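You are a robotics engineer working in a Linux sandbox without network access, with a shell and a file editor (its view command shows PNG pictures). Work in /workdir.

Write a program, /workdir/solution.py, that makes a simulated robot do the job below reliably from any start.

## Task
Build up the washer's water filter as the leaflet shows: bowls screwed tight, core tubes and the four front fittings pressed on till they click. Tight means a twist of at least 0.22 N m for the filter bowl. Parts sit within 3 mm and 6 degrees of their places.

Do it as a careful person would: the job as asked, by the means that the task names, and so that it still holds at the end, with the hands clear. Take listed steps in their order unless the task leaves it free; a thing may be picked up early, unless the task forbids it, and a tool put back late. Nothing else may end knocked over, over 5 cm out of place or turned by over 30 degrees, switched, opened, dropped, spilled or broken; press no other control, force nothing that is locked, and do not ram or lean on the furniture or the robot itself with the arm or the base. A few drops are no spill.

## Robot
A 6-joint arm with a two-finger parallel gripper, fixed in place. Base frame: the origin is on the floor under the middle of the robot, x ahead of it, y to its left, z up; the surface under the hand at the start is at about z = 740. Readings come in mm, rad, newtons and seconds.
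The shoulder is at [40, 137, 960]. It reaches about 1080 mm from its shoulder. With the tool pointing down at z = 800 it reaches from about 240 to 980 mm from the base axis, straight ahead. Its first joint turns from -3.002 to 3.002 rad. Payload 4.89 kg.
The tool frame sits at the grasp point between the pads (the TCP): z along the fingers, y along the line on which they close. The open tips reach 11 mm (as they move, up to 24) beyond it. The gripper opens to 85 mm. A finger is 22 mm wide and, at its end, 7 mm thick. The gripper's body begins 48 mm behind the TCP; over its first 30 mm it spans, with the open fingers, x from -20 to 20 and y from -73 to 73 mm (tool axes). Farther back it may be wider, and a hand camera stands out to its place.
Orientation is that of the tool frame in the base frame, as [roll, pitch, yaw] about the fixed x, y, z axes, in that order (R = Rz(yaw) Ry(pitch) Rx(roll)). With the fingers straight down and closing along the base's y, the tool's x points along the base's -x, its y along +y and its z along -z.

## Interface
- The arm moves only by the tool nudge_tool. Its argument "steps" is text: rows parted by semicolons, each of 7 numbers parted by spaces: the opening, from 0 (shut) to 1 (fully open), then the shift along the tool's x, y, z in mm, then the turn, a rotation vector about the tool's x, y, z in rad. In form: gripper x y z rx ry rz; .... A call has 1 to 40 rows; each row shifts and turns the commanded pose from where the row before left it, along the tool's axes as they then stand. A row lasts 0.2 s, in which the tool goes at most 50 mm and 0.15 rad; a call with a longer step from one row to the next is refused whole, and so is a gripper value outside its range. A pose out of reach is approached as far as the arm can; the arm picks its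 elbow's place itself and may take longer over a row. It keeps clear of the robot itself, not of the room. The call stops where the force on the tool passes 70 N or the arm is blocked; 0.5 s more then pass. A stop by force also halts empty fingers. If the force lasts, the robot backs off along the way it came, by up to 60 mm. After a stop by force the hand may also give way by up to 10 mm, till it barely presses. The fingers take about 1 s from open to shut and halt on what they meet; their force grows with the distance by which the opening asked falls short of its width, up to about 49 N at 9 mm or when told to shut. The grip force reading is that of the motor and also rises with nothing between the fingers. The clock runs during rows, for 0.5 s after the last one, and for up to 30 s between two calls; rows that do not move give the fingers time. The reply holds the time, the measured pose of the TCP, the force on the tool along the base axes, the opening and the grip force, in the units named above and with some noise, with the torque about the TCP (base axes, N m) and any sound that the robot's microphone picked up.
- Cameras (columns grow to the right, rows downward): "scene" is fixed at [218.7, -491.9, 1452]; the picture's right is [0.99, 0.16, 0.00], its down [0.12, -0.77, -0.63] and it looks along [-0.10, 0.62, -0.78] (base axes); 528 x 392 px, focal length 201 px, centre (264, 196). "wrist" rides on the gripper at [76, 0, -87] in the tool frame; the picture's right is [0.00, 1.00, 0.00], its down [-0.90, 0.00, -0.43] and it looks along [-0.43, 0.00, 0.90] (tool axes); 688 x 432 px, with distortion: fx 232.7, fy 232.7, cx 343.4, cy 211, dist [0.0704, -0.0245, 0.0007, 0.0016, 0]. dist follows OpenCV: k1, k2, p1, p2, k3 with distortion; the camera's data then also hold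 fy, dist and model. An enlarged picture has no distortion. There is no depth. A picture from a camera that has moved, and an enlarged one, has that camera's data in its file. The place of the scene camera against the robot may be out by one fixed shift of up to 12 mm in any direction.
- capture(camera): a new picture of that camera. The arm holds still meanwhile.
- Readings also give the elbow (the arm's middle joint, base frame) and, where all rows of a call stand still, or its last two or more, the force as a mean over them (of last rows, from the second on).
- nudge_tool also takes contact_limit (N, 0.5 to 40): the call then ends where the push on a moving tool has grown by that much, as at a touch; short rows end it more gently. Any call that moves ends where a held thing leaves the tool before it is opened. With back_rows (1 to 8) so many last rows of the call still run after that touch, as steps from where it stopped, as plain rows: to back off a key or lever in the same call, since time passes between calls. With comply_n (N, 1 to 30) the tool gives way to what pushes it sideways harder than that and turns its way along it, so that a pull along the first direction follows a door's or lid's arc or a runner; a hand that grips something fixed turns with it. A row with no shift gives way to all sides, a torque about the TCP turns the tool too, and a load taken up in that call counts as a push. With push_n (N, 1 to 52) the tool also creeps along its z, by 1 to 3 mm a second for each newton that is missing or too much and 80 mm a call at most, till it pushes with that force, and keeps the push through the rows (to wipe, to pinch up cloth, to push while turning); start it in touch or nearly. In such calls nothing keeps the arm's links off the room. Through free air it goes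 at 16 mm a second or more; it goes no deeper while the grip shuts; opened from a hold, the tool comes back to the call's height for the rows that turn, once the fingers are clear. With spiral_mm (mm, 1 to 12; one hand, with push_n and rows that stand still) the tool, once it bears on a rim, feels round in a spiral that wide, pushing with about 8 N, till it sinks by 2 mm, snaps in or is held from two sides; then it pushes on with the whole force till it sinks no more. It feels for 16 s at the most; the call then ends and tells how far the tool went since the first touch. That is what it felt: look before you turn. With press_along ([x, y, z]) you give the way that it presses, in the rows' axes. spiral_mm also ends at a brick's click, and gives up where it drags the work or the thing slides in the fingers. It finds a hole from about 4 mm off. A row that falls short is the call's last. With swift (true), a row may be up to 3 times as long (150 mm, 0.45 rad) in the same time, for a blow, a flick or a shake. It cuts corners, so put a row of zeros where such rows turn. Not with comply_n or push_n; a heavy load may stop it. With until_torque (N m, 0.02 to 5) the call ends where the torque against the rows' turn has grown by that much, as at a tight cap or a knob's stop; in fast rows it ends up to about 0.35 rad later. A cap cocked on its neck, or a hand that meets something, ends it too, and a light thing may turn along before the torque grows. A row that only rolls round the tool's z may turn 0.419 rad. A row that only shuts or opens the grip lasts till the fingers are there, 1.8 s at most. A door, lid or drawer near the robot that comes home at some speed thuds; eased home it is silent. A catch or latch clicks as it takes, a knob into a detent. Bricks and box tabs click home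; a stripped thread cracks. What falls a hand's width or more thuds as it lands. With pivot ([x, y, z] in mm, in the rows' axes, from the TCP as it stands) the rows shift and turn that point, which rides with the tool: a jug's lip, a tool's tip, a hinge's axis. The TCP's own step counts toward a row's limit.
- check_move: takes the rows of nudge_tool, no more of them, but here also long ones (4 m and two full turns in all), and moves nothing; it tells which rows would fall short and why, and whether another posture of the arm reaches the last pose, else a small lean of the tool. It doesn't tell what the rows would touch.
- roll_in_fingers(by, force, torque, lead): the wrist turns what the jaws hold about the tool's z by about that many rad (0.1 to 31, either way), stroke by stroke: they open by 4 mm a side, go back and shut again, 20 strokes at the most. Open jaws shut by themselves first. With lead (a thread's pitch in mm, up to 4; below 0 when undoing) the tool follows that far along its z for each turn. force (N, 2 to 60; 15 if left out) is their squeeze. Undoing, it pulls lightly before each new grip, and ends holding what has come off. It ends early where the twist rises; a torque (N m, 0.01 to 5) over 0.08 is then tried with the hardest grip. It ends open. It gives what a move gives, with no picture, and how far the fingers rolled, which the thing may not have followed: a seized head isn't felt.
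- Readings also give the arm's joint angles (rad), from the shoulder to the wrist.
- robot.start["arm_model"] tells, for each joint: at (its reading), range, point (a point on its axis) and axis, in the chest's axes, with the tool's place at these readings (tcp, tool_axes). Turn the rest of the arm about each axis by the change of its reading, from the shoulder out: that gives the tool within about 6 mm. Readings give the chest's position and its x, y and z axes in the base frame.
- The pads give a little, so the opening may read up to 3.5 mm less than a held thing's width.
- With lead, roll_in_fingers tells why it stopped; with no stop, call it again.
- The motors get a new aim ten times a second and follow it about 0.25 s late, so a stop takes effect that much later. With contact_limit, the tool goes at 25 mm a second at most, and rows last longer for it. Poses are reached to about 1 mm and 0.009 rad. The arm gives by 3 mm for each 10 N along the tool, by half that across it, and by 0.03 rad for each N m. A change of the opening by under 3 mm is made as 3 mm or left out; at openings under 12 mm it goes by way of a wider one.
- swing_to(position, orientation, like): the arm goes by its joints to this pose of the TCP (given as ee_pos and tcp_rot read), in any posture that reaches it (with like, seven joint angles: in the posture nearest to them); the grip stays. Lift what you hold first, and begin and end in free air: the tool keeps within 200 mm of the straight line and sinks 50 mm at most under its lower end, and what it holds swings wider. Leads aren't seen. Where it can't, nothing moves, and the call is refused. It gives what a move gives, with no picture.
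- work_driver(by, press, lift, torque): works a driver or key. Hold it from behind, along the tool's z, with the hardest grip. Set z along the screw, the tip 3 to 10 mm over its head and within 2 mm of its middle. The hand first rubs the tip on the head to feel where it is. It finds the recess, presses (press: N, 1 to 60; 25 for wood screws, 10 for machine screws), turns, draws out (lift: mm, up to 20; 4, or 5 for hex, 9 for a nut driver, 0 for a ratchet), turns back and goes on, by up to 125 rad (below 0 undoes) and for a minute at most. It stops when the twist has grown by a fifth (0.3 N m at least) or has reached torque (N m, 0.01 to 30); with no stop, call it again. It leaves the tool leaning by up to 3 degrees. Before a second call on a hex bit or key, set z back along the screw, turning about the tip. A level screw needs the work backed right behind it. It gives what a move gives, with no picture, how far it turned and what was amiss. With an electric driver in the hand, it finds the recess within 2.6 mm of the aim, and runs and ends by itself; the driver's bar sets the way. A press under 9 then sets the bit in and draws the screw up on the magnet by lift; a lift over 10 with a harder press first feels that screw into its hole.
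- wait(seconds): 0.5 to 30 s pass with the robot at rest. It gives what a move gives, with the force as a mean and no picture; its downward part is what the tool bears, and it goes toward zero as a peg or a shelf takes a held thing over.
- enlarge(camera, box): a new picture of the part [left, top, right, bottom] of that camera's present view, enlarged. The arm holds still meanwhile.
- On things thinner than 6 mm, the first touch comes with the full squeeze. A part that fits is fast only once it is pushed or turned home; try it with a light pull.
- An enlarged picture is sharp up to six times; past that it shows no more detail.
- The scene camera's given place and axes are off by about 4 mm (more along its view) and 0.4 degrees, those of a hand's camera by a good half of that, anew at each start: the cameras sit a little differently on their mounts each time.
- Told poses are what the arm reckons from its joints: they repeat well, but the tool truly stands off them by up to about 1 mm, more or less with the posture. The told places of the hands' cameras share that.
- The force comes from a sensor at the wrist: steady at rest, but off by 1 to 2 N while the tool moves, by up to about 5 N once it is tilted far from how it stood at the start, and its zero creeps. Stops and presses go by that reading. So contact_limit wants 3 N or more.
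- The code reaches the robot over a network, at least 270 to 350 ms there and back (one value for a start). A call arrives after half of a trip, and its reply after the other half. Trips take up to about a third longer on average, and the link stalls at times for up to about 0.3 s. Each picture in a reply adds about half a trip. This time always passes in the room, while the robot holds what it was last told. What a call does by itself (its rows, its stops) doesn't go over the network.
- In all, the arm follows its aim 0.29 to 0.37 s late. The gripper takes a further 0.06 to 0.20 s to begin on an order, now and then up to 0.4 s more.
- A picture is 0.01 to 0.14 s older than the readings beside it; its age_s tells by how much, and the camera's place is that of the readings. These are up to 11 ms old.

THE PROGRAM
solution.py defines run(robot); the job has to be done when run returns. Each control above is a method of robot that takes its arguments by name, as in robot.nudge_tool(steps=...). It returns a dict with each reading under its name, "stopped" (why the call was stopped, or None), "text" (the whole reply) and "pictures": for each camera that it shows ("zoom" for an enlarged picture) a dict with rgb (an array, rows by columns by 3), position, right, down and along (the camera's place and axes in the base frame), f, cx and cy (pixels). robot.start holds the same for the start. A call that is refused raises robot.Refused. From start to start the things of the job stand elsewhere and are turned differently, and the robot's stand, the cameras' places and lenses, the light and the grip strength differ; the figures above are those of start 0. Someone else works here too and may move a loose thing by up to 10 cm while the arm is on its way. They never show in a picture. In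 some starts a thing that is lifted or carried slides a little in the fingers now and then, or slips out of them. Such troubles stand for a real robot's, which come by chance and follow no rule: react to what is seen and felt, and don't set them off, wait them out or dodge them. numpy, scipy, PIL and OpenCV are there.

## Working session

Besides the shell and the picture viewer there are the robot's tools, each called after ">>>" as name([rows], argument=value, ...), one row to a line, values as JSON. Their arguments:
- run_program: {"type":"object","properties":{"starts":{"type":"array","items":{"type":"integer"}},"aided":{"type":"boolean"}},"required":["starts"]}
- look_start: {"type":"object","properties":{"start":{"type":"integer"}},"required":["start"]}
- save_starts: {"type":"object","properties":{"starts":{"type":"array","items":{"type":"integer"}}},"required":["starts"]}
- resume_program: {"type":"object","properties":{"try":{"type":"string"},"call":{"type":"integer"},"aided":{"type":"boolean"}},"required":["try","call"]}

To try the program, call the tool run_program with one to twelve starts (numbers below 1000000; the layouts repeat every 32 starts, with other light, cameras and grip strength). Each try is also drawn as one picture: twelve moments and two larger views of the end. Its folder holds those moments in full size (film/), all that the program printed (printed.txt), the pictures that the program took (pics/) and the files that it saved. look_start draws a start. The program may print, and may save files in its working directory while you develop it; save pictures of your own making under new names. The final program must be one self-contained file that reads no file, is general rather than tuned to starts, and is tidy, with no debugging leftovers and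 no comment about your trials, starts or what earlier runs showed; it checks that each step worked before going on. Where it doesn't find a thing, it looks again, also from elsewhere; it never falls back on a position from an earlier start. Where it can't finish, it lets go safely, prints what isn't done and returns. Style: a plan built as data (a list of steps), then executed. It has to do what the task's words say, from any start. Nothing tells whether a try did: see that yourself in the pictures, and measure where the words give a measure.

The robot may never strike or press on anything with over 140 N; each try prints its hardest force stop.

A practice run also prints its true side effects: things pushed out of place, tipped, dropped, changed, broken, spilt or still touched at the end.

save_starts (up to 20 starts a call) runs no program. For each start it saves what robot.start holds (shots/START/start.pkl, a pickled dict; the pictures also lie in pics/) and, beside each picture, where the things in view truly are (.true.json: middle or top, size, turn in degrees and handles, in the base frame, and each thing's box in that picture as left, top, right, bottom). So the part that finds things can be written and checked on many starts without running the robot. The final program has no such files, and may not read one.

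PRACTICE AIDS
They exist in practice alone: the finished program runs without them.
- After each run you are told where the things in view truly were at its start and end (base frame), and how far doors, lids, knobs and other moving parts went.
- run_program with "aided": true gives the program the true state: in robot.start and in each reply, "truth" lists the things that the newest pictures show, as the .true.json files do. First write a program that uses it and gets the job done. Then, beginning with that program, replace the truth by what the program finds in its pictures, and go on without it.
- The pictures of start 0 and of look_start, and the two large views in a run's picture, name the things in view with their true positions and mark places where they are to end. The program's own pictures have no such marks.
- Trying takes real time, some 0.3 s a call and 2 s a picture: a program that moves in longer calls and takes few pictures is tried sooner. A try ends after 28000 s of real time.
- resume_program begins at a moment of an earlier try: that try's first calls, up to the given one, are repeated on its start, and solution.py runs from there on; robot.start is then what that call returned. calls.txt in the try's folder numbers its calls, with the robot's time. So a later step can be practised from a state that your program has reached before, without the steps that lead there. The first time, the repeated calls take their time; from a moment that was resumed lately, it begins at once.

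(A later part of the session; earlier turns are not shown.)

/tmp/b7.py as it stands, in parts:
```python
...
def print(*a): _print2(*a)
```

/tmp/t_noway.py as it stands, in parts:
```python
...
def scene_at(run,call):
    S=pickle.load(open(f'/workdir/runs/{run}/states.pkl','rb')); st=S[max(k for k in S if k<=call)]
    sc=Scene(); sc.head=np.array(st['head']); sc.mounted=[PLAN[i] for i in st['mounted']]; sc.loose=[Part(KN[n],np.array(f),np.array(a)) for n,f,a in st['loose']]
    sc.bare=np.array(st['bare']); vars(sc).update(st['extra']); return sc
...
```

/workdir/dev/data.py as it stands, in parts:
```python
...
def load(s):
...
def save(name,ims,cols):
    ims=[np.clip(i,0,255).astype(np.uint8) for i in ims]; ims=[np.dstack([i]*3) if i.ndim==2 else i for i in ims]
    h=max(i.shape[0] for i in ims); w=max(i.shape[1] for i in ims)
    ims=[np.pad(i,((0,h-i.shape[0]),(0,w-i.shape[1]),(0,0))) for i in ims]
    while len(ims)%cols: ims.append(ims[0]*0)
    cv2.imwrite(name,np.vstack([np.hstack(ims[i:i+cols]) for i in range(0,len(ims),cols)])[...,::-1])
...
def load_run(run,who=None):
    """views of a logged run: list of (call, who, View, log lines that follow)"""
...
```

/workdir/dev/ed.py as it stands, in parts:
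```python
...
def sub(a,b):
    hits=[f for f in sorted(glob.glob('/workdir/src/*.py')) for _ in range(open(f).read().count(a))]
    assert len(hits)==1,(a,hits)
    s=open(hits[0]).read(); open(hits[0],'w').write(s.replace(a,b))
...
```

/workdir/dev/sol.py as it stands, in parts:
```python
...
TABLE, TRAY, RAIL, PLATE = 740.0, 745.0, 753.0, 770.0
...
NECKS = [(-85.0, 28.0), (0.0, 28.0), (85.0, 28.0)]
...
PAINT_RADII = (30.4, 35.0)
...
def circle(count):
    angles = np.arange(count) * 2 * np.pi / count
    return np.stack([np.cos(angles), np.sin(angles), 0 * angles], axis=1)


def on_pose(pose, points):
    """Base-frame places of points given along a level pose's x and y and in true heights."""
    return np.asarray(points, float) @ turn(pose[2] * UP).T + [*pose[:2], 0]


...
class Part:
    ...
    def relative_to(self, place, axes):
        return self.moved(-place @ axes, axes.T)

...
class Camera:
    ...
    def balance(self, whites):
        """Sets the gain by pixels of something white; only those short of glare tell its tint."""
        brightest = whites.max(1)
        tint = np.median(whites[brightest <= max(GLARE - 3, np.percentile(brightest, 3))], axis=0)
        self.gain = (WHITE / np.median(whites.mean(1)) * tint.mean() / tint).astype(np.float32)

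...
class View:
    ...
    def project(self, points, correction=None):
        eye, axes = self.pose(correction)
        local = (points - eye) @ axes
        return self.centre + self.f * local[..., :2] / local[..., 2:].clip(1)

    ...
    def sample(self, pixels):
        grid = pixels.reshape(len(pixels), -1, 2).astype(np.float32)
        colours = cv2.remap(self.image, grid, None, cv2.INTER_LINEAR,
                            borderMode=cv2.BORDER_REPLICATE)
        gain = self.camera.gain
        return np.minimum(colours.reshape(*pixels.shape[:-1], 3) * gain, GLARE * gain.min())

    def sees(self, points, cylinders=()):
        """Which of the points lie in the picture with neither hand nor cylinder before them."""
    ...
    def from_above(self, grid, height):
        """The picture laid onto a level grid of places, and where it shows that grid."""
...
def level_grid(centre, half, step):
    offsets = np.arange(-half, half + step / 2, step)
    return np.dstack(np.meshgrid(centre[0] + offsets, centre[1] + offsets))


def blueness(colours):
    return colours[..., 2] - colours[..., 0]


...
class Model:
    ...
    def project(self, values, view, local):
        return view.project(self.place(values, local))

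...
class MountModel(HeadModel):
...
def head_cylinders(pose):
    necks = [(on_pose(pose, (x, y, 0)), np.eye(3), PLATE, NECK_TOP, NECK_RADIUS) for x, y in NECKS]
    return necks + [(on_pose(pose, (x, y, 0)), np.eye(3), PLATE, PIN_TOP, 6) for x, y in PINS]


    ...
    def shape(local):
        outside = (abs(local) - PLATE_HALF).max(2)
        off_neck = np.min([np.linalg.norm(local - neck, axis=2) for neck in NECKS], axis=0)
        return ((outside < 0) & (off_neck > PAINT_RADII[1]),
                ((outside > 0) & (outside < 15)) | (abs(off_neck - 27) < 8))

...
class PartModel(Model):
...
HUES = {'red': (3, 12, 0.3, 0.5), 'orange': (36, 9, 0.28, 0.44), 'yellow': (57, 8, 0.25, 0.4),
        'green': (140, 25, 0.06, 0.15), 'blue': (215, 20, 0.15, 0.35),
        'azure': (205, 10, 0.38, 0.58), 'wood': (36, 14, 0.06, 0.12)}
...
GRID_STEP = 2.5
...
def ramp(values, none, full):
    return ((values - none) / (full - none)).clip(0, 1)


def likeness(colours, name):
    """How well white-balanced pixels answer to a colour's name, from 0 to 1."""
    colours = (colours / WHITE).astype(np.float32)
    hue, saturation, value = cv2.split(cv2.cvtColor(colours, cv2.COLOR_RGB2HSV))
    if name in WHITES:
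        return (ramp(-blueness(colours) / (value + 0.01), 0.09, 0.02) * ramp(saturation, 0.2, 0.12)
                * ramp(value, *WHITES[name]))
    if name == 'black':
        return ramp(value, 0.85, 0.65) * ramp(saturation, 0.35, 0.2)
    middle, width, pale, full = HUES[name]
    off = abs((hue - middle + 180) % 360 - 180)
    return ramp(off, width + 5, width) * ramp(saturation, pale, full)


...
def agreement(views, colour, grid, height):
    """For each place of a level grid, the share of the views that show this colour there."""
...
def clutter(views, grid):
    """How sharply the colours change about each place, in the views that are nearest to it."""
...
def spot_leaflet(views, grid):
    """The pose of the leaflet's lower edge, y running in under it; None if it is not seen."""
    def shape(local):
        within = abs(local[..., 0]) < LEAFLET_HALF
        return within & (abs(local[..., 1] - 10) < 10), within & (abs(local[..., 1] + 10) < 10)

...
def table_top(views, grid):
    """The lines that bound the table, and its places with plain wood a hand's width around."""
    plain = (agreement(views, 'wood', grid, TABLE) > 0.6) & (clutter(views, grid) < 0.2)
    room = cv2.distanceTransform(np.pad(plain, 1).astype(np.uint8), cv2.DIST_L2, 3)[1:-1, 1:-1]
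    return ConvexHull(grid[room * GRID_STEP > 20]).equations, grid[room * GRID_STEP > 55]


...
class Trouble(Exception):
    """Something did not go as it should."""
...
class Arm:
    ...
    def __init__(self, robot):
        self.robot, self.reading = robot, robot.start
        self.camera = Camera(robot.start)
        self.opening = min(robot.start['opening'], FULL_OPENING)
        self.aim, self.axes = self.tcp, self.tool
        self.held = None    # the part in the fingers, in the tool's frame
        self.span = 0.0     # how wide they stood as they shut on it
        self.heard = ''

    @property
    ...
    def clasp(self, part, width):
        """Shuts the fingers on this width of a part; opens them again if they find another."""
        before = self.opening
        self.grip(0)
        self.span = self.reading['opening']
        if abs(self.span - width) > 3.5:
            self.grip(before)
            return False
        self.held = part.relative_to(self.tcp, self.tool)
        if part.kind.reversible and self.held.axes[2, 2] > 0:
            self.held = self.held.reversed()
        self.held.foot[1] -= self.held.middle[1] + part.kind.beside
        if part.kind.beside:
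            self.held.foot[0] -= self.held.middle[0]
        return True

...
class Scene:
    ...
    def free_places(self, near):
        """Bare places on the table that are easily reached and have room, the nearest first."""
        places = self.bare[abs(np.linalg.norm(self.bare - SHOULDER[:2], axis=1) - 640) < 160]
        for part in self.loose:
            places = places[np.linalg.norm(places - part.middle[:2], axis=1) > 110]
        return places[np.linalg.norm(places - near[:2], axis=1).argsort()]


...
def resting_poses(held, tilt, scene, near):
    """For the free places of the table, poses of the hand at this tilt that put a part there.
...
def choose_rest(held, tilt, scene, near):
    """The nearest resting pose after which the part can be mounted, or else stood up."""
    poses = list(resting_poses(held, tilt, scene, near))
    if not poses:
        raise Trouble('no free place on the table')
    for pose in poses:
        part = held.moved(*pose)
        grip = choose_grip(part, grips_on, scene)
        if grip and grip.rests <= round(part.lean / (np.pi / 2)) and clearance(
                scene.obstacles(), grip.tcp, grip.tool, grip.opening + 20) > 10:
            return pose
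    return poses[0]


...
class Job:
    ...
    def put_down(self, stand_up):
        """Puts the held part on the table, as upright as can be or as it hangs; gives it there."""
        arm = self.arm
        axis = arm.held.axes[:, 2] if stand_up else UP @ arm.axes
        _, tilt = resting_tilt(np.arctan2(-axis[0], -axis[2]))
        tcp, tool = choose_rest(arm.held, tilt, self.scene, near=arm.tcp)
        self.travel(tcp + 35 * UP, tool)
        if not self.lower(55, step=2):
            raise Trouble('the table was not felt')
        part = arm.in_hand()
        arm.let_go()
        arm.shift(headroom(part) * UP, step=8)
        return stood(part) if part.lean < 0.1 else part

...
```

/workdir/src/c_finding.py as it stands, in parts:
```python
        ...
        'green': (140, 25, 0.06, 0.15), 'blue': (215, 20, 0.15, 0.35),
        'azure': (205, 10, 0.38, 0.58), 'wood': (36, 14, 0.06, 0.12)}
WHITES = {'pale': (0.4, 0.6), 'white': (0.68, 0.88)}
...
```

View /workdir/runs/055_start3020/film.png

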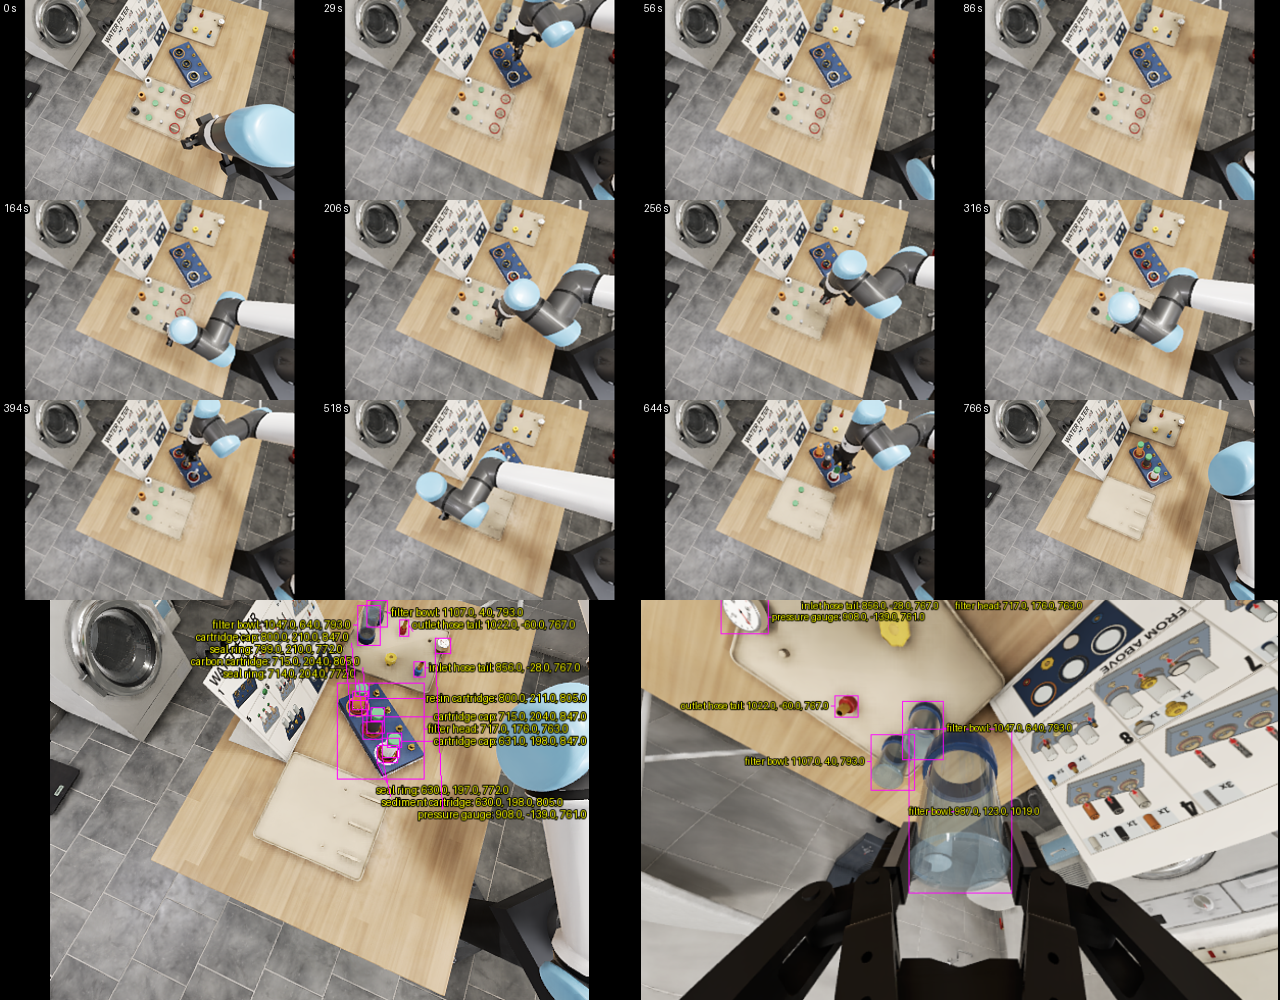

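```bash
cd /workdir; cat dev/data.py; cat /tmp/t_white.py; cat /tmp/t_noway.py; ls runs/054_start3020; cat dev/h_log.py; cat dev/build.sh
```

```text
import sys,pickle,time,glob; sys.path.insert(0,'/workdir/dev')
import sol
from sol import *
np.set_printoptions(precision=2,suppress=True,linewidth=170)
STARTS=[0,1,2,4,5,11,13,15,19,21,24,28]
def load(s):
    S,D,T=pickle.load(open(f'/workdir/runs/022_start{s}/data.pkl','rb'))
    cam=Camera(S); V={k:[View(cam,p,r) for t,r,p in D if t==k] for k in('spot','cal','survey')}
    try: x=np.load(f'/tmp/cal{s}.npy'); cam.correction=x[3:]
    except OSError:
        g,_=spot_head(V['spot'][0])
        x,sup=align(V['cal'],MountModel(cam),[*g,0,0,0,0,0,0],[10,10,.1,4,4,4,.008,.008,.008],(10,8,6,4,3,2,1,.7,.7)); np.save(f'/tmp/cal{s}.npy',x)
    U=[]
    for t in T:
        if not any(u['name']==t['name'] and np.linalg.norm(np.subtract(u['centre'],t['centre']))<20 for u in U): U.append(t)
    return cam,V,x[:3],U
def save(name,ims,cols):
    ims=[np.clip(i,0,255).astype(np.uint8) for i in ims]; ims=[np.dstack([i]*3) if i.ndim==2 else i for i in ims]
    h=max(i.shape[0] for i in ims); w=max(i.shape[1] for i in ims)
    ims=[np.pad(i,((0,h-i.shape[0]),(0,w-i.shape[1]),(0,0))) for i in ims]
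    while len(ims)%cols: ims.append(ims[0]*0)
    cv2.imwrite(name,np.vstack([np.hstack(ims[i:i+cols]) for i in range(0,len(ims),cols)])[...,::-1])
K=[RING,TUBE,SEDIMENT,CARBON,RESIN,CAP,BOWL,GAUGE,WHEEL,INLET,OUTLET]; KN={k.name:k for k in K}
def whiten(cam,V,h):
    pts=on_pose(h,(*NECKS[0],PLATE)+32.7*circle(48))
    cam.gain=WHITE/np.median(np.concatenate([v.sample(v.project(pts[v.sees(pts,head_cylinders(h))])) for v in V]),0)
def load_close(s):
    S,D=pickle.load(open(f'/workdir/runs/023_start{s}/data.pkl','rb'))
    cam=Camera(S); V={}
    for t,r,p in D: V.setdefault(t,[]).append(View(cam,p,r)); V[t][-1].raw=p['rgb']
    g,_=spot_head(V.pop('spot')[0]); C=V.pop('cal')
    x,sup=align(C,MountModel(cam),[*g,0,0,0,0,0,0],[10,10,.1,4,4,4,.008,.008,.008],(10,8,6,4,3,2,1,.7,.7)); whiten(cam,C,x)
    return V
def draw(v,model,values,crop=True,size=300,raw=None):
    im=np.ascontiguousarray(getattr(v,'raw',v.image)).astype(np.uint8).copy()
    L,_=model.edges(values,v); px=v.project(model.place(values,L))
    if not len(px): return im[:size,:size]
    c=(px.min(0)+px.max(0))/2; h=(px.max(0)-px.min(0)).max()*.62; k=size/2/h
    im=cv2.warpAffine(im,np.array([[k,0,size/2-k*c[0]],[0,k,size/2-k*c[1]]]),(size,size),flags=cv2.INTER_CUBIC)
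    for u,w in (px-c)*k+size/2: cv2.circle(im,(int(u*16),int(w*16)),14,(255,0,255),-1,cv2.LINE_AA,4)
    return im
def load_run(run,who=None):
    """views of a logged run: list of (call, who, View, log lines that follow)"""
    import json,re
    d=f'/workdir/runs/{run}/'; s=int(run.split('start')[1])
    _,V=pickle.load(open(d+'views.pkl','rb')); fs=sorted(glob.glob(d+'pics/*_zoom.png'),key=lambda f:int(f.split('/')[-1].split('_')[0]))
    js=json.load(open(d+'pics/000_wrist.json')); L=open(d+'log.txt').read().split('\n')
    looks=[i for i,l in enumerate(L) if re.match(r'#\d+ look',l)]; out=[]
    import os,copy
    if os.path.exists(d+'states.pkl'):
        st=next(iter(pickle.load(open(d+'states.pkl','rb')).values())); c0=Camera.__new__(Camera)
        for k,v in st['cam'].items(): setattr(c0,k,np.array(v))
    else: c0=Camera(pickle.load(open(f'/workdir/shots/{s}/start.pkl','rb')))
    for (n,tcp,op,cor,gain),f,i in zip(V,fs[len(fs)-len(looks):],looks):
        w=L[i].split()[2]; rest=[]
        for l in L[i+1:]:
            if l[:1]=='#': break
            rest.append(l)
        if who and not who(n,w,rest): continue
        cam=copy.copy(c0); cam.correction,cam.gain=cor,gain
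        p=json.load(open(f[:-3]+'json')); p['rgb']=cv2.imread(f)[...,::-1]
        v=View(cam,p,{'ee_pos':tcp,'opening':op}); v.raw=p['rgb']; out.append((n,w,v,rest))
    return out
def unpack(cam,d):
    v=View.__new__(View); vars(v).update(d); v.raw=v.image; v.image=v.image.astype(np.float32); v.camera=cam; return v
def load_drops(run):
    D=pickle.load(open(f'/workdir/runs/{run}/drops.pkl','rb')); cam=Camera.__new__(Camera); vars(cam).update(D['cam'])
    D['survey']=[unpack(cam,d) for d in D['survey']]
    for d in D['drops']: d['views']=[unpack(cam,x) for x in d['views']]
    D['known']=[Part(KN[n],f) for n,f in D['known']]
    return D
import sys; sys.path.insert(0,'/tmp')
from t_noway import *
for run in sorted(d.split('/')[-1] for d in glob.glob('/workdir/runs/054_*')+glob.glob('/workdir/runs/046_*'))+['036_start1007','038_start7']:
    A=load_run(run,lambda n,w,r:n<20 and w in('calibrate','<listcomp>')); sc=scene_at(run,40); V=[v for n,w,v,r in A]; cam=pickle.load(open(f'/workdir/runs/{run}/states.pkl','rb'))[40]['cam']; [setattr(v.camera,'correction',np.array(cam['correction'])) for v in V]
    out=[]
    for neck in NECKS[:2]:
        paint=on_pose(sc.head,(*neck,PLATE)+np.mean(PAINT_RADII)*circle(48)); W=[]
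        for v in V:
            px=v.project(paint)[v.sees(paint,head_cylinders(sc.head))].round().astype(int); W.append(v.image[px[:,1],px[:,0]])
        out.append(W)
    W=np.concatenate(out[0]); B=np.concatenate(out[1]); ok=W.max(1)<250; r=lambda c:f'{np.log(c[0]/c[2]):.3f}/{np.log(c[1]/np.sqrt(c[0]*c[2])):.3f}'
    dark=W[W.sum(1).argsort()[:len(W)//10]]
    print(run[-5:],'views',[int(np.median(w[:,0])) if len(w) else 0 for w in out[0]],'unclipped %.2f'%ok.mean(),'all',r(np.median(W,0)),'unclipped',r(np.median(W[ok],0)) if ok.any() else '-','darkest',np.median(dark,0).round(),r(np.median(dark,0)),'black',np.median(B,0).round(),r(np.median(B,0)))
import sys; sys.path.insert(0,'/workdir/dev')
from data import *
def scene_at(run,call):
    S=pickle.load(open(f'/workdir/runs/{run}/states.pkl','rb')); st=S[max(k for k in S if k<=call)]
    sc=Scene(); sc.head=np.array(st['head']); sc.mounted=[PLAN[i] for i in st['mounted']]; sc.loose=[Part(KN[n],np.array(f),np.array(a)) for n,f,a in st['loose']]
    sc.bare=np.array(st['bare']); vars(sc).update(st['extra']); return sc
if __name__=='__main__':
  ims=[]
  for run,call,kind in (('034_start2',299,TUBE),('034_start5',1159,INLET)):
    sc=scene_at(run,call); p=max(sc.loose_of(kind),key=lambda p:p.lean); print(p.foot,p.axes[:,2],p.bottom)
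    pts=sc.obstacles(p); G=sorted(grips_on(p),key=lambda g:g[0]); print(len(G),[round(clearance(pts,t,a,kind.opening),1) for c,t,a,w in G][:60])
    V=load_run(run,lambda n,w,r:call-30<n<=call and w=='examine')
    ims+=[cv2.resize(v.raw,(480,300)) for n,w,v,r in V[-4:]]
  save('/tmp/v.png',ims,4)
calls.txt
film
film.png
log.txt
pics
printed.txt
solution.py
states.pkl
views.pkl


# ---- development logging
import pickle, traceback
_L=open('log.txt','w'); _N=[0]; _T=[[]]; _V=[]
def _log(*a): _L.write(' '.join(map(str,a))+'\n'); _L.flush()
np.set_printoptions(precision=2,suppress=True,linewidth=200)
class _R:
    def __init__(s,r): s.r=r; s.start=r.start; s.Refused=r.Refused; s.t=0
    def __getattr__(s,k):
        def f(**kw):
            import sys
            who=[]; fr=sys._getframe(1)
            while fr and len(who)<3:
                if fr.f_code.co_name not in('call','nudge','move','go','shift','<genexpr>','look','<listcomp>') : who.append(fr.f_code.co_name)
                fr=fr.f_back
            r=getattr(s.r,k)(**kw); _N[0]+=1
            if r.get('truth'): _T[0]=r['truth']
            if k=='enlarge': _log(f'#{_N[0]} look',who[0]); return r
            s.t=r['t']
            ex=[l for l in r['text'].split('\n') if l.split(':')[0] not in ('t','ee_pos','tcp_rot','ft_force','wrist_torque','opening','grasp_force','joint angles','elbow','chest position','chest axes',"joints allow a turn about the tool's z of") and not l.startswith('mean')]
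            ex=' | '.join(ex).replace("the force on the tool changed by as much as was asked; the commanded pose now lies on the row's line, as far along as the tool got",'TOUCH')
            _log(f"#{_N[0]} {r['t']:.0f}s",'<'.join(who),r['ee_pos'],'F',r['ft_force'],'o',r['opening'],ex[:330])
            return r
        return f
def _true(kind,foot):
    c=[t for t in _T[0] if t['name']==kind.name]
    if not c: return ''
    t=min(c,key=lambda t:np.linalg.norm(np.array([*t['centre'][:2],t['foot_top_z'][0]])-foot))
    return f"true-est {np.array([*t['centre'][:2],t['foot_top_z'][0]])-foot} tilt {t['tilt']}"
_fit=fit_part
def fit_part(views,part,others,spread,windows,**k):
    import sys
    p,sh=_fit(views,part,others,spread,windows,**k); who=sys._getframe(1).f_code.co_name
    if who in('refit_held','inspect'): who='~'+who
    if who not in('find_standing','fit_freely') and not(who=='check_neighbours' and not sh<.4): _log('     fit',who,part.kind.name,p.foot,'moved',p.foot-part.foot,f'lean {np.degrees(p.lean):.1f} share {sh:.2f} col {colour_match(views,p):.2f}',_true(part.kind,p.foot) if sh>.4 else '')
    return p,sh
_align=align
def align(views,model,guess,spread,windows):
    v,sh=_align(views,model,guess,spread,windows)
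    if isinstance(model,HeadModel): _log('     head',v[:2],f'{np.degrees(v[2]):.2f}',v[3:],sh)
    return v,sh
_find=find_standing
def find_standing(views,wanted,*a):
    F=_find(views,wanted,*a); _log('     found',len(F),'of',len(wanted),[(p.kind.name[:8],*p.foot.round().tolist()) for p in F]); return F
_strays=find_strays
def find_strays(views,groups,*a):
    F=_strays(views,groups,*a); kind=next((g[0].kind for g in groups if g),RING); _log('     strays',kind.name,[(round(float(m),2),*p.middle.round().tolist(),round(np.degrees(p.lean))) for m,p in F[:4]],_truec(kind,F[0][1].middle) if F else ''); return F
def _truec(kind,c):
    L=[t for t in _T[0] if t['name']==kind.name]
    if not L: return ''
    t=min(L,key=lambda t:np.linalg.norm(t['centre']-c)); return f"true-est {t['centre']-c} tilt {t['tilt']}"
_cg=choose_grip
def choose_grip(part,ways,scene):
    import sys
    g=_cg(part,ways,scene)
    if g is None: _log('     grasp none',part.kind.name,ways.__name__); return g
    a=part.axes[:,2]@g.tool
    if sys._getframe(1).f_code.co_name=='hover': _log('     grasp',part.kind.name,ways.__name__,f'w {g.width:.0f} part lean {np.degrees(part.lean):.0f} tilt {np.degrees(np.arctan2(-a[0],-a[2])):.0f} hand lean {np.degrees(np.arccos(min(1,-g.tool[2,2]))):.0f} roll {arm_posture(g.tcp,g.tool)[0]:.1f} room {clearance(scene.obstacles(part),g.tcp,g.tool,g.opening):.1f}')
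    return g
_look=Arm.look
def look(s,points=None):
    v=_look(s,points); _V.append((_N[0],v.tcp,v.opening,s.camera.correction,s.camera.gain)); return v
Arm.look=look
_co=Job.carry_out
def carry_out(s,step):
    _log('=====',step,'call',_N[0]); ok=_co(s,step); _log('     done',ok,_true(step.kind,s.scene.in_place(step).foot))
    pickle.dump((s.scene.head,_V),open('views.pkl','wb')); return ok
Job.carry_out=carry_out
_print=print
def print(*a): _print(f'#{_N[0]}',*[x if 'Trace' in x else x[:130] for x in a]); _log('!!!',*a)
_run=run
def run(robot):
    try: _run(_R(robot))
    except Exception: print(traceback.format_exc()[-900:])
_S={}; _J=[None]
def _snap():
    j=_J[0]
    if j is None or j.scene.head is None: return
    p=lambda q:(q.kind.name,q.foot.tolist(),q.axes.tolist())
    _S[_N[0]]=dict(cam={k:np.array(v).tolist() for k,v in vars(j.arm.camera).items()},head=j.scene.head.tolist(),mounted=[PLAN.index(s) for s in j.scene.mounted],loose=[p(q) for q in j.scene.loose],held=j.arm.held and p(j.arm.held),bare=[] if j.scene.bare is None else j.scene.bare,opening=j.arm.opening,span=j.arm.span,extra={'fixtures':list(j.scene.fixtures),'leaflet':j.scene.leaflet,'rim':j.scene.rim})
_ji=Job.__init__
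def _jinit(s,*a): _ji(s,*a); _J[0]=s
Job.__init__=_jinit
_ga=_R.__getattr__
def _ga2(s,k):
    _snap(); return _ga(s,k)
_R.__getattr__=_ga2
_run2=run
def run(robot):
    _run2(robot); pickle.dump(_S,open('states.pkl','wb'))
#!/bin/bash
# build.sh [extra files]: sol.py = sources; solution.py = sources + extras
cd /workdir; cat src/*.py > dev/sol.py; cat src/*.py "$@" > solution.py
```

```bash
cd /workdir; for d in runs/*; do if [ -f $d/views.pkl ]; then echo -n "$(basename $d) "; fi; done; echo; df -h /workdir /tmp | head; nproc
```

```text
024_start0 024_start4 025_start0 025_start1 025_start19 025_start21 025_start4 025_start5 027_start19 027_start2 027_start4 027_start7 030_start19 030_start4 031_start10 031_start12 031_start14 031_start16 031_start17 031_start18 031_start20 031_start22 031_start3 031_start6 031_start8 031_start9 033_start10 033_start13 033_start28 033_start9 034_start1 034_start14 034_start2 034_start5 035_start11 035_start2 035_start23 035_start30 035_start5 035_start7 036_start1000 036_start1001 036_start1002 036_start1003 036_start1004 036_start1005 036_start1006 036_start1007 036_start1008 036_start1009 036_start1010 036_start1011 037_start16 037_start2 037_start30 037_start7 038_start12 038_start16 038_start21 038_start26 038_start3 038_start7 046_start14 046_start16 046_start26 046_start28 054_start2004 054_start2005 054_start3002 054_start3003 054_start3020 054_start3029 054_start3053 054_start3099 
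Filesystem      Size  Used Avail Use% Mounted on
/dev/vda        252G   15G   67G  19% /
/dev/vda        252G   15G   67G  19% /
2
```

```bash
cd /workdir; cat > /tmp/t_table.py <<'E'
import sys; sys.path.insert(0,'/tmp')
from t_noway import *
def first_survey(run):
    A=load_run(run,lambda n,w,r:n<80 and w in('calibrate','<listcomp>','survey'))
    st=pickle.load(open(f'/workdir/runs/{run}/states.pkl','rb')); S=[v for n,w,v,r in A if w=='survey'][:17]; C=[v for n,w,v,r in A if w!='survey'][-7:]
    n0=min(n for n,w,v,r in A if w=='survey'); sc=scene_at(run,n0+1); cam=S[0].camera
    for v in S+C: v.camera=cam
    cam.gain=np.ones(3,np.float32)
    paint=on_pose(sc.head,(*NECKS[0],PLATE)+np.mean(PAINT_RADII)*circle(48))
    cam.balance(np.concatenate([v.sample(v.project(paint))[v.sees(paint,head_cylinders(sc.head))] for v in C]))
    return sc,S
if __name__=='__main__':
  ims=[]
  for run in sys.argv[1:]:
    sc,S=first_survey(run); grid=level_grid(sc.head,560,GRID_STEP); ag=agreement(S,'wood',grid,TABLE)
    tot=0;cnt=1e-3
    for v in S:
        c,s=v.from_above(grid,TABLE); tot=tot+c*s[...,None]; cnt=cnt+s
    mean=tot/cnt[...,None]
    try: rim,bare=table_top(S,grid); sc.bare=bare; print(run,S[0].camera.gain,len(bare),len(sc.free_places(sc.head)))
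    except Exception as e: print(run,e); bare=np.zeros((0,2))
    b=np.zeros(grid.shape[:2]); ij=((bare-grid[0,0])/GRID_STEP).round().astype(int); b[ij[:,1],ij[:,0]]=1
    ims+=[mean,ag*255,np.dstack([(clutter(S,grid)<.2)*120+b*135]*3)]
  save('/tmp/v.png',[cv2.resize(i.astype(np.float32),(380,380)) for i in ims],3)
E
python /tmp/t_table.py 054_start3020 054_start3029 054_start3002
```

```text
054_start3020 [0.84 0.88 0.92] 26 0
054_start3029 [0.84 0.87 0.93] 4019 2055
054_start3002 [0.91 0.94 0.96] 9768 6217
```

View /tmp/v.png

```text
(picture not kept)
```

```bash
cd /workdir; cat dev/ed.py; sed -i "s/'wood': (36, 14, 0.06, 0.12)/'wood': (43, 21, 0.06, 0.12)/" src/c_finding.py; grep -n "'wood'" src/*.py; dev/build.sh; python /tmp/t_table.py 054_start3020 054_start3029 054_start3002
```

```text
import glob
def sub(a,b):
    hits=[f for f in sorted(glob.glob('/workdir/src/*.py')) for _ in range(open(f).read().count(a))]
    assert len(hits)==1,(a,hits)
    s=open(hits[0]).read(); open(hits[0],'w').write(s.replace(a,b))
def between(a,z,b):
    """replace from the start of a up to (not including) z"""
    hits=[f for f in sorted(glob.glob('/workdir/src/*.py')) for _ in range(open(f).read().count(a))]
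    assert len(hits)==1,(a,hits)
    s=open(hits[0]).read(); i=s.index(a); j=s.index(z,i+len(a)) if z else len(s)
    open(hits[0],'w').write(s[:i]+b+s[j:])
src/c_finding.py:7:        'azure': (205, 10, 0.38, 0.58), 'wood': (43, 21, 0.06, 0.12)}
src/c_finding.py:260:    paper = agreement(views, 'pale', grid, TABLE) - agreement(views, 'wood', grid, TABLE)
src/c_finding.py:268:    plain = (agreement(views, 'wood', grid, TABLE) > 0.6) & (clutter(views, grid) < 0.2)
054_start3020 [0.84 0.88 0.92] 7841 4857
054_start3029 [0.84 0.87 0.93] 5576 3171
054_start3002 [0.91 0.94 0.96] 17261 12703
```

View /tmp/v.png

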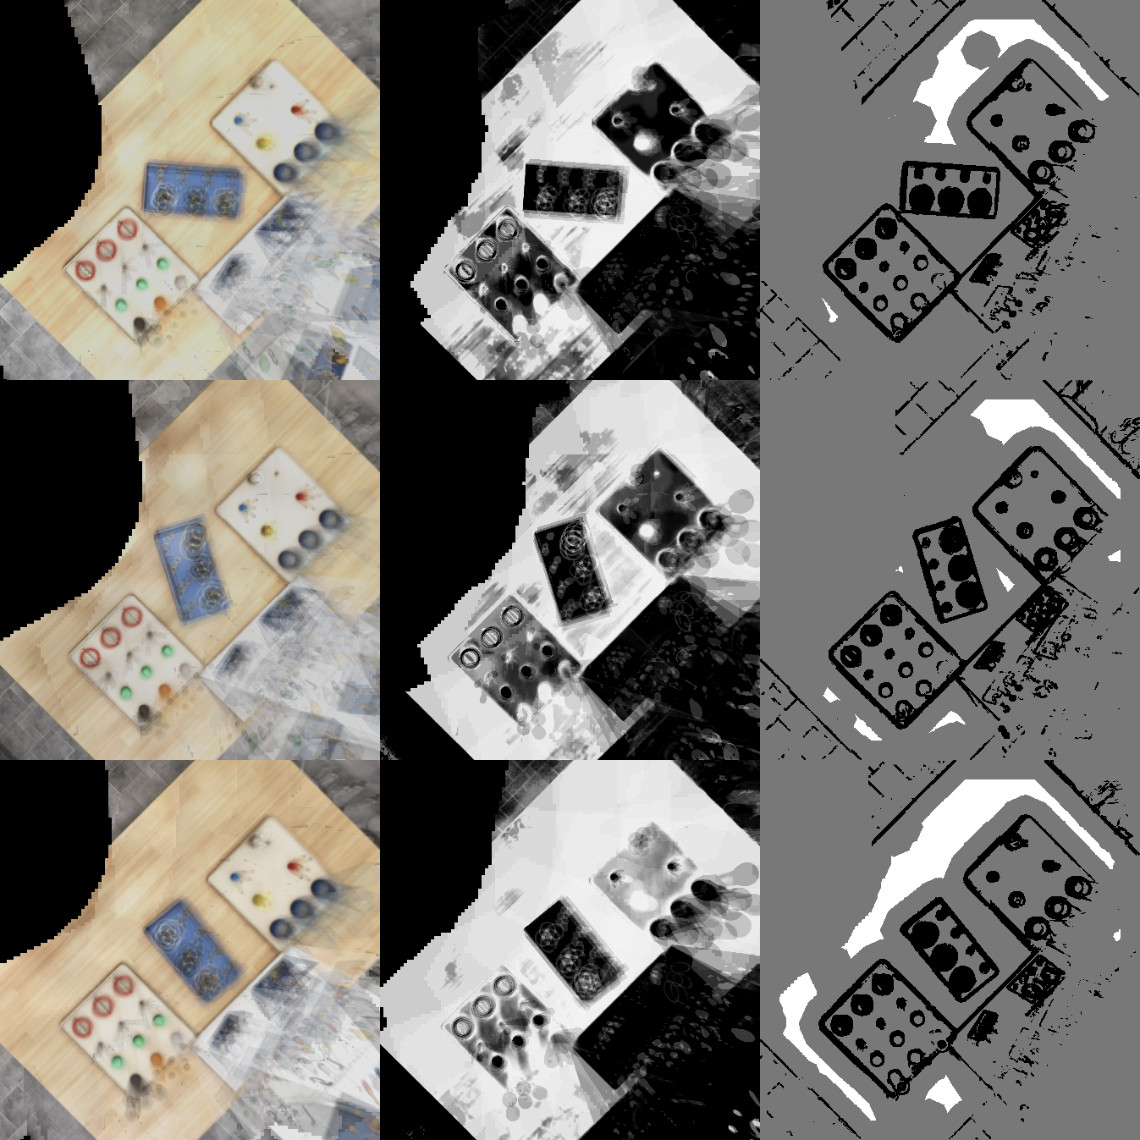

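```bash
cd /workdir; cat > /tmp/t_table2.py <<'E'
import sys; sys.path.insert(0,'/tmp')
from t_table import *
for run,cells in (('054_start3020',[(130,150),(165,110),(110,355),(175,345),(240,60),(60,200)]),('054_start3029',[(165,60),(130,110)])):
    sc,S=first_survey(run); grid=level_grid(sc.head,560,GRID_STEP)
    for x,y in cells:
        p=np.array([[*grid[int(y*449/380),int(x*449/380)],TABLE]]); out=[]
        for v in S:
            if v.sees(p)[0]:
                px=v.project(p)[0].round().astype(int); c=v.sample(v.project(p))[0]; out.append(f"{v.image[px[1],px[0]].round().astype(int).tolist()}:{likeness(c[None,None],'wood')[0,0]:.1f}")
        print(run[-4:],(x,y),' '.join(out))
sc,S=first_survey('054_start3020'); save('/tmp/v.png',[cv2.resize(S[i].raw,(480,300)) for i in (0,2,4,6,8,10)],3)
E
python /tmp/t_table2.py
```

```text
3020 (130, 150) [255, 247, 204]:0.7 [255, 255, 220]:0.0 [255, 254, 218]:0.0 [255, 255, 217]:0.0
3020 (165, 110) [255, 246, 195]:1.0 [241, 201, 149]:1.0 [255, 245, 201]:0.9 [255, 221, 176]:1.0
3020 (110, 355) [254, 253, 215]:0.0 [254, 235, 200]:0.9 [254, 247, 194]:1.0 [251, 206, 158]:1.0
3020 (175, 345) [255, 223, 170]:1.0 [254, 232, 191]:1.0 [255, 224, 191]:1.0 [255, 237, 189]:1.0 [255, 220, 166]:1.0 [255, 218, 169]:1.0 [255, 220, 177]:1.0
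3020 (240, 60) [254, 218, 160]:1.0 [254, 215, 160]:1.0 [254, 233, 174]:1.0 [251, 209, 155]:1.0 [254, 217, 160]:1.0 [247, 203, 150]:1.0 [255, 220, 167]:1.0
3020 (60, 200) 
3029 (165, 60) [192, 152, 104]:1.0 [194, 150, 105]:1.0
3029 (130, 110) 
```

View /tmp/v.png

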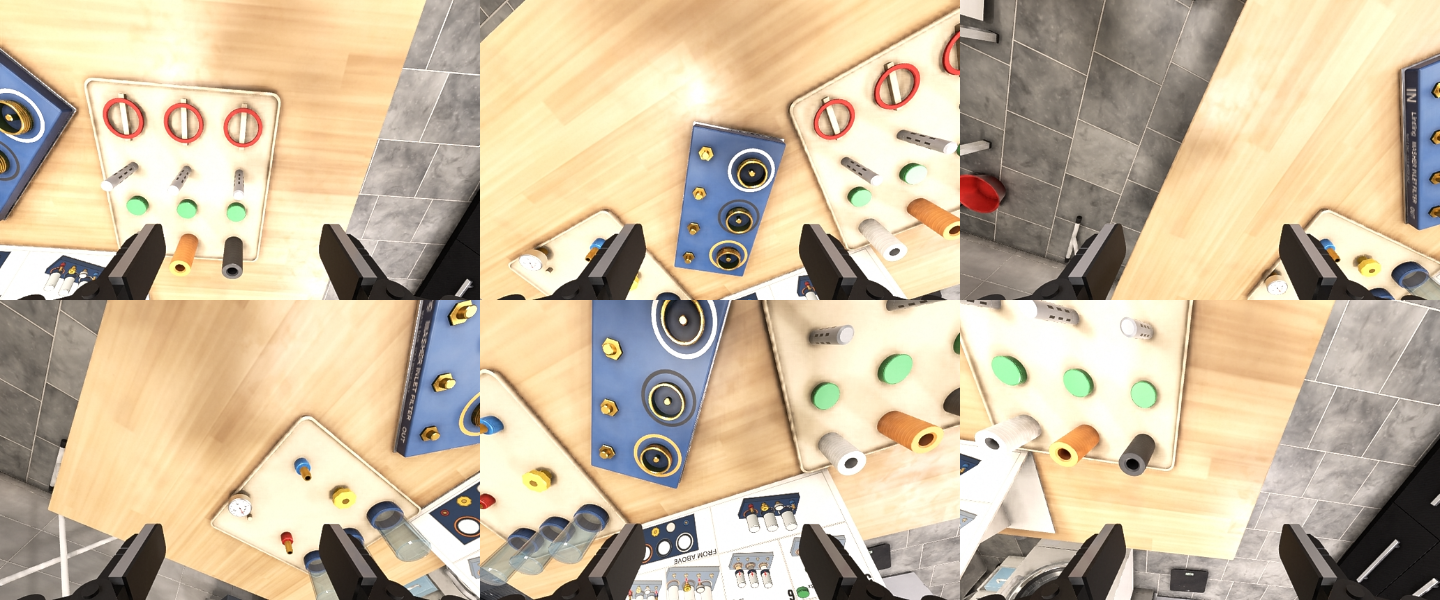

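```bash
cd /workdir/dev; python - <<'E'
from ed import *
sub("(agreement(views, 'wood', grid, TABLE) > 0.6)","(agreement(views, 'wood', grid, TABLE) > 0.3)")
sub('''    """The nearest resting pose after which the part can be mounted, or else stood up."""
    poses = list(resting_poses(held, tilt, scene, near))
    if not poses:
        raise Trouble('no free place on the table')
''','''    """The nearest resting pose after which the part can be mounted, or else stood up; or None."""
    poses = list(resting_poses(held, tilt, scene, near))
''')
sub("    return poses[0]\n","    return poses[0] if poses else None\n")
sub('''        self.span = 0.0     # how wide they stood as they shut on it
''','''        self.span = 0.0     # how wide they stood as they shut on it
        self.source = None  # and the pose of the hand then
''')
sub('''        self.held = part.relative_to(self.tcp, self.tool)
        if part.kind.reversible''','''        self.source = self.tcp, self.tool
        self.held = part.relative_to(*self.source)
        if part.kind.reversible''')
sub('''        """Puts the held part on the table, as upright as can be or as it hangs; gives it there."""
''','''        """Puts the held part on the table, as upright as can be or as it hangs; gives it there.

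        If the table has no free place, the part goes back to where it was taken."""
''')
sub("choose_rest(arm.held, tilt, self.scene, near=arm.tcp)\n","choose_rest(arm.held, tilt, self.scene, near=arm.tcp) or arm.source\n")
E
cd ..; dev/build.sh; cat > /tmp/t_table3.py <<'E'
import sys,os; sys.path.insert(0,'/tmp')
from t_table import *
import sol
runs=[d.split('/')[-1] for d in sorted(glob.glob('/workdir/runs/0[345]*')) if os.path.exists(d+'/states.pkl') and d.split('/')[-1][:3] in ('036','046','054')]
ims=[]
for run in runs:
    sc,S=first_survey(run); grid=level_grid(sc.head,560,GRID_STEP)
    rim,bare=table_top(S,grid); old=scene_at(run,60); lf=spot_leaflet(S,grid)
    ins=lambda r:(grid@r[:,:2].T+r[:,2]<0).all(-1)
    sc.bare=bare; sc.loose=old.loose
    print(run,'area new/old %.2f'%(ins(rim).sum()/ins(old.rim).sum()),'free',len(sc.free_places(sc.head)),'old',len(old.free_places(sc.head)),'leaflet diff',None if lf is None or old.leaflet is None else lf-old.leaflet,flush=True)
    tot=0;cnt=1e-3
    for v in S:
        c,s=v.from_above(grid,TABLE); tot=tot+c*s[...,None]; cnt=cnt+s
    mean=tot/cnt[...,None]; ij=((bare-grid[0,0])/GRID_STEP).round().astype(int); mean[ij[:,1],ij[:,0]]=(0,200,0)
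    e=cv2.morphologyEx(ins(rim).astype(np.uint8),cv2.MORPH_GRADIENT,np.ones((4,4)))>0; mean[e]=(255,0,255)
    ims.append(cv2.resize(mean.astype(np.float32),(250,250),interpolation=cv2.INTER_AREA))
save('/tmp/v.png',ims,6)
E
python /tmp/t_table3.py
```

```text
036_start1000 area new/old 1.09 free 11221 old 11221 leaflet diff [0. 0. 0.]
036_start1001 area new/old 1.00 free 14794 old 14795 leaflet diff [0. 0. 0.]
036_start1002 area new/old 1.00 free 12451 old 12450 leaflet diff [0. 0. 0.]
036_start1003 area new/old 1.04 free 13839 old 13839 leaflet diff [0. 0. 0.]
036_start1004 area new/old 1.06 free 9991 old 9992 leaflet diff [0. 0. 0.]
036_start1005 area new/old 1.04 free 14489 old 14488 leaflet diff [0. 0. 0.]
036_start1006 area new/old 1.01 free 9696 old 9696 leaflet diff [0. 0. 0.]
036_start1007 area new/old 1.00 free 10913 old 10848 leaflet diff [ 5. -5.  0.]
036_start1008 area new/old 1.01 free 9455 old 9456 leaflet diff [0. 0. 0.]
036_start1009 area new/old 1.00 free 10228 old 10228 leaflet diff [0. 0. 0.]
036_start1010 area new/old 1.12 free 13467 old 13465 leaflet diff [0. 0. 0.]
036_start1011 area new/old 1.00 free 8365 old 8360 leaflet diff [0. 0. 0.]
046_start14 area new/old 1.00 free 9691 old 9691 leaflet diff [0. 0. 0.]
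046_start16 area new/old 1.02 free 9540 old 9437 leaflet diff [0. 0. 0.]
046_start26 area new/old 1.06 free 13894 old 13894 leaflet diff [0. 0. 0.]
046_start28 area new/old 1.03 free 11643 old 11642 leaflet diff [0. 0. 0.]
054_start2004 area new/old 1.04 free 6582 old 6572 leaflet diff [0. 0. 0.]
054_start2005 area new/old 1.08 free 7776 old 7721 leaflet diff [ 0. -5.  0.]
054_start3002 area new/old 1.05 free 13974 old 8340 leaflet diff [0. 0. 0.]
054_start3003 area new/old 1.00 free 9098 old 9099 leaflet diff [0. 0. 0.]
054_start3020 area new/old 0.90 free 9017 old 160 leaflet diff [0. 0. 0.]
054_start3029 area new/old 0.84 free 5705 old 3083 leaflet diff [ 0. -5.  0.]
054_start3053 area new/old 1.09 free 14823 old 14824 leaflet diff [0. 0. 0.]
054_start3099 area new/old 1.00 free 9401 old 9401 leaflet diff [0. 0. 0.]
```

View /tmp/v.png

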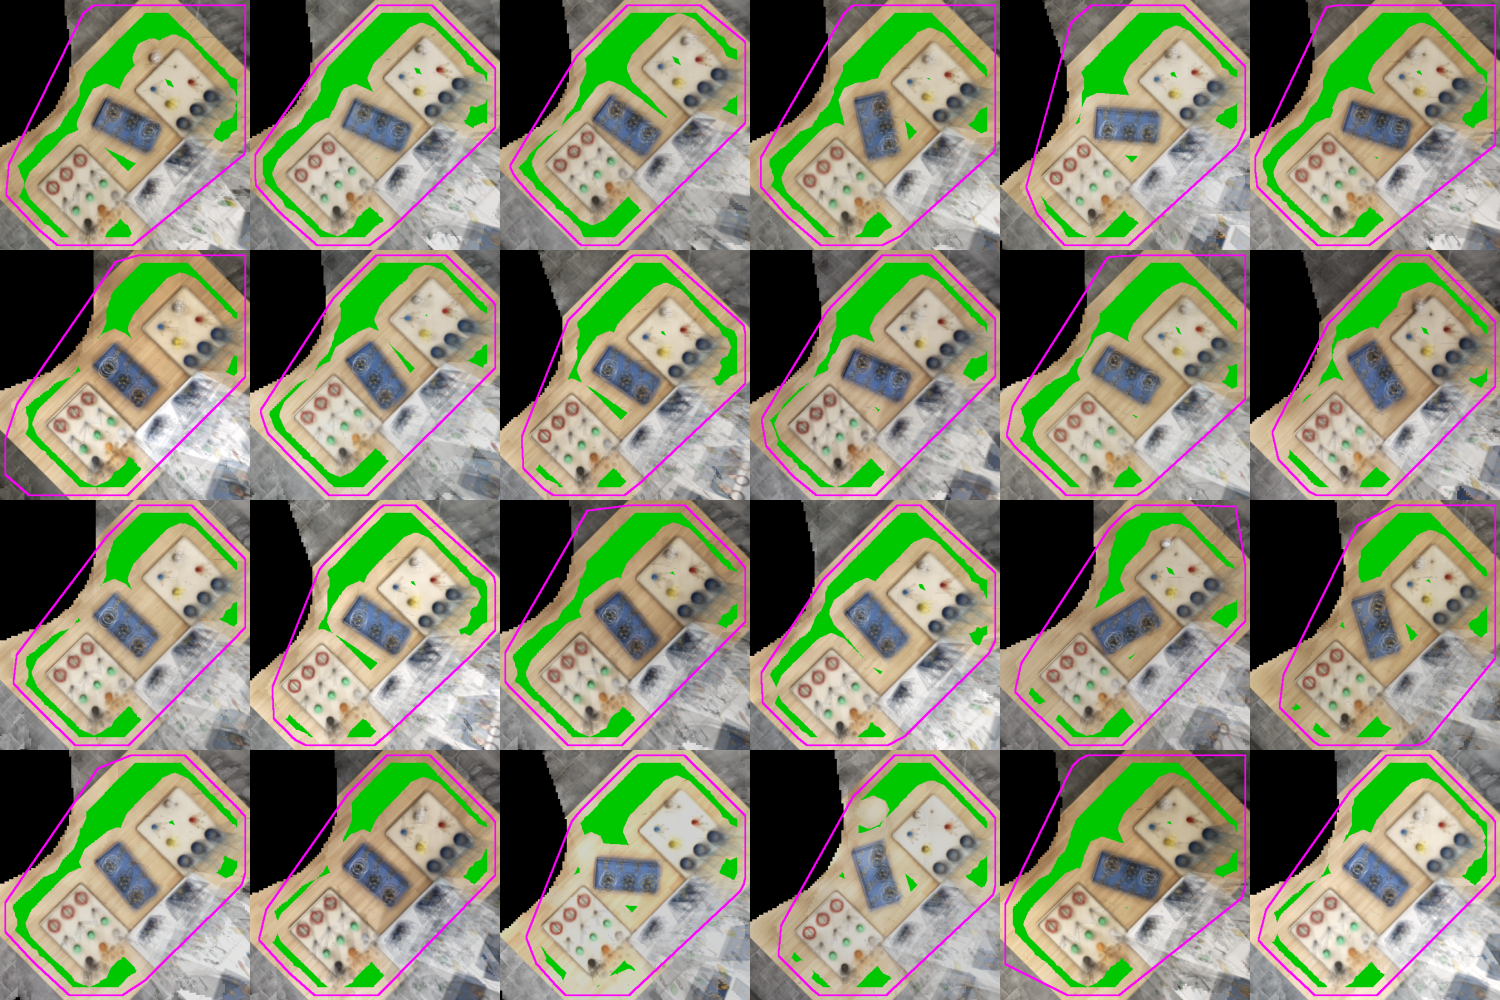

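```bash
cd /workdir/dev; python - <<'E'
from ed import *
sub(", 'wood': (43, 21, 0.06, 0.12)}","}")
sub('''    middle, width, pale, full = HUES[name]
''','''    if name == 'wood':
        return ramp(-blueness(colours), 0.07, 0.12) * ramp(abs(hue - 43), 26, 21)
    middle, width, pale, full = HUES[name]
''')
E
cd ..; dev/build.sh; python /tmp/t_table3.py
```

```text
036_start1000 area new/old 0.92 free 11221 old 11221 leaflet diff [-5.  5.  0.]
036_start1001 area new/old 1.00 free 14794 old 14795 leaflet diff [ 5. -5.  0.]
036_start1002 area new/old 1.00 free 12450 old 12450 leaflet diff [ 0. -5.  0.]
036_start1003 area new/old 0.92 free 13839 old 13839 leaflet diff [-5.  0.  0.]
036_start1004 area new/old 0.97 free 9985 old 9992 leaflet diff [0. 0. 0.]
036_start1005 area new/old 0.89 free 14489 old 14488 leaflet diff [0. 0. 0.]
036_start1006 area new/old 0.90 free 9696 old 9696 leaflet diff [0. 0. 0.]
036_start1007 area new/old 1.00 free 10913 old 10848 leaflet diff [ 5. -5.  0.]
036_start1008 area new/old 1.01 free 9455 old 9456 leaflet diff [-5.  5.  0.]
036_start1009 area new/old 1.00 free 10228 old 10228 leaflet diff [-5.  0.  0.]
036_start1010 area new/old 1.00 free 13467 old 13465 leaflet diff [-5.  5.  0.]
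036_start1011 area new/old 1.00 free 8365 old 8360 leaflet diff [0. 0. 0.]
046_start14 area new/old 1.00 free 9691 old 9691 leaflet diff [0. 0. 0.]
046_start16 area new/old 1.02 free 9540 old 9437 leaflet diff [0. 0. 0.]
046_start26 area new/old 1.00 free 13894 old 13894 leaflet diff [-5.  5.  0.]
046_start28 area new/old 1.01 free 11643 old 11642 leaflet diff [0. 0. 0.]
054_start2004 area new/old 1.00 free 6582 old 6572 leaflet diff [0. 0. 0.]
054_start2005 area new/old 0.93 free 7776 old 7721 leaflet diff [ 0. -5.  0.]
054_start3002 area new/old 1.02 free 13974 old 8340 leaflet diff [0. 0. 0.]
054_start3003 area new/old 1.00 free 9098 old 9099 leaflet diff [0. 0. 0.]
054_start3020 area new/old 0.90 free 8690 old 160 leaflet diff [0. 0. 0.]
054_start3029 area new/old 0.84 free 5497 old 3083 leaflet diff [ 0. -5.  0.]
054_start3053 area new/old 0.92 free 14823 old 14824 leaflet diff [0. 0. 0.]
054_start3099 area new/old 1.00 free 9401 old 9401 leaflet diff [0. 0. 0.]
```

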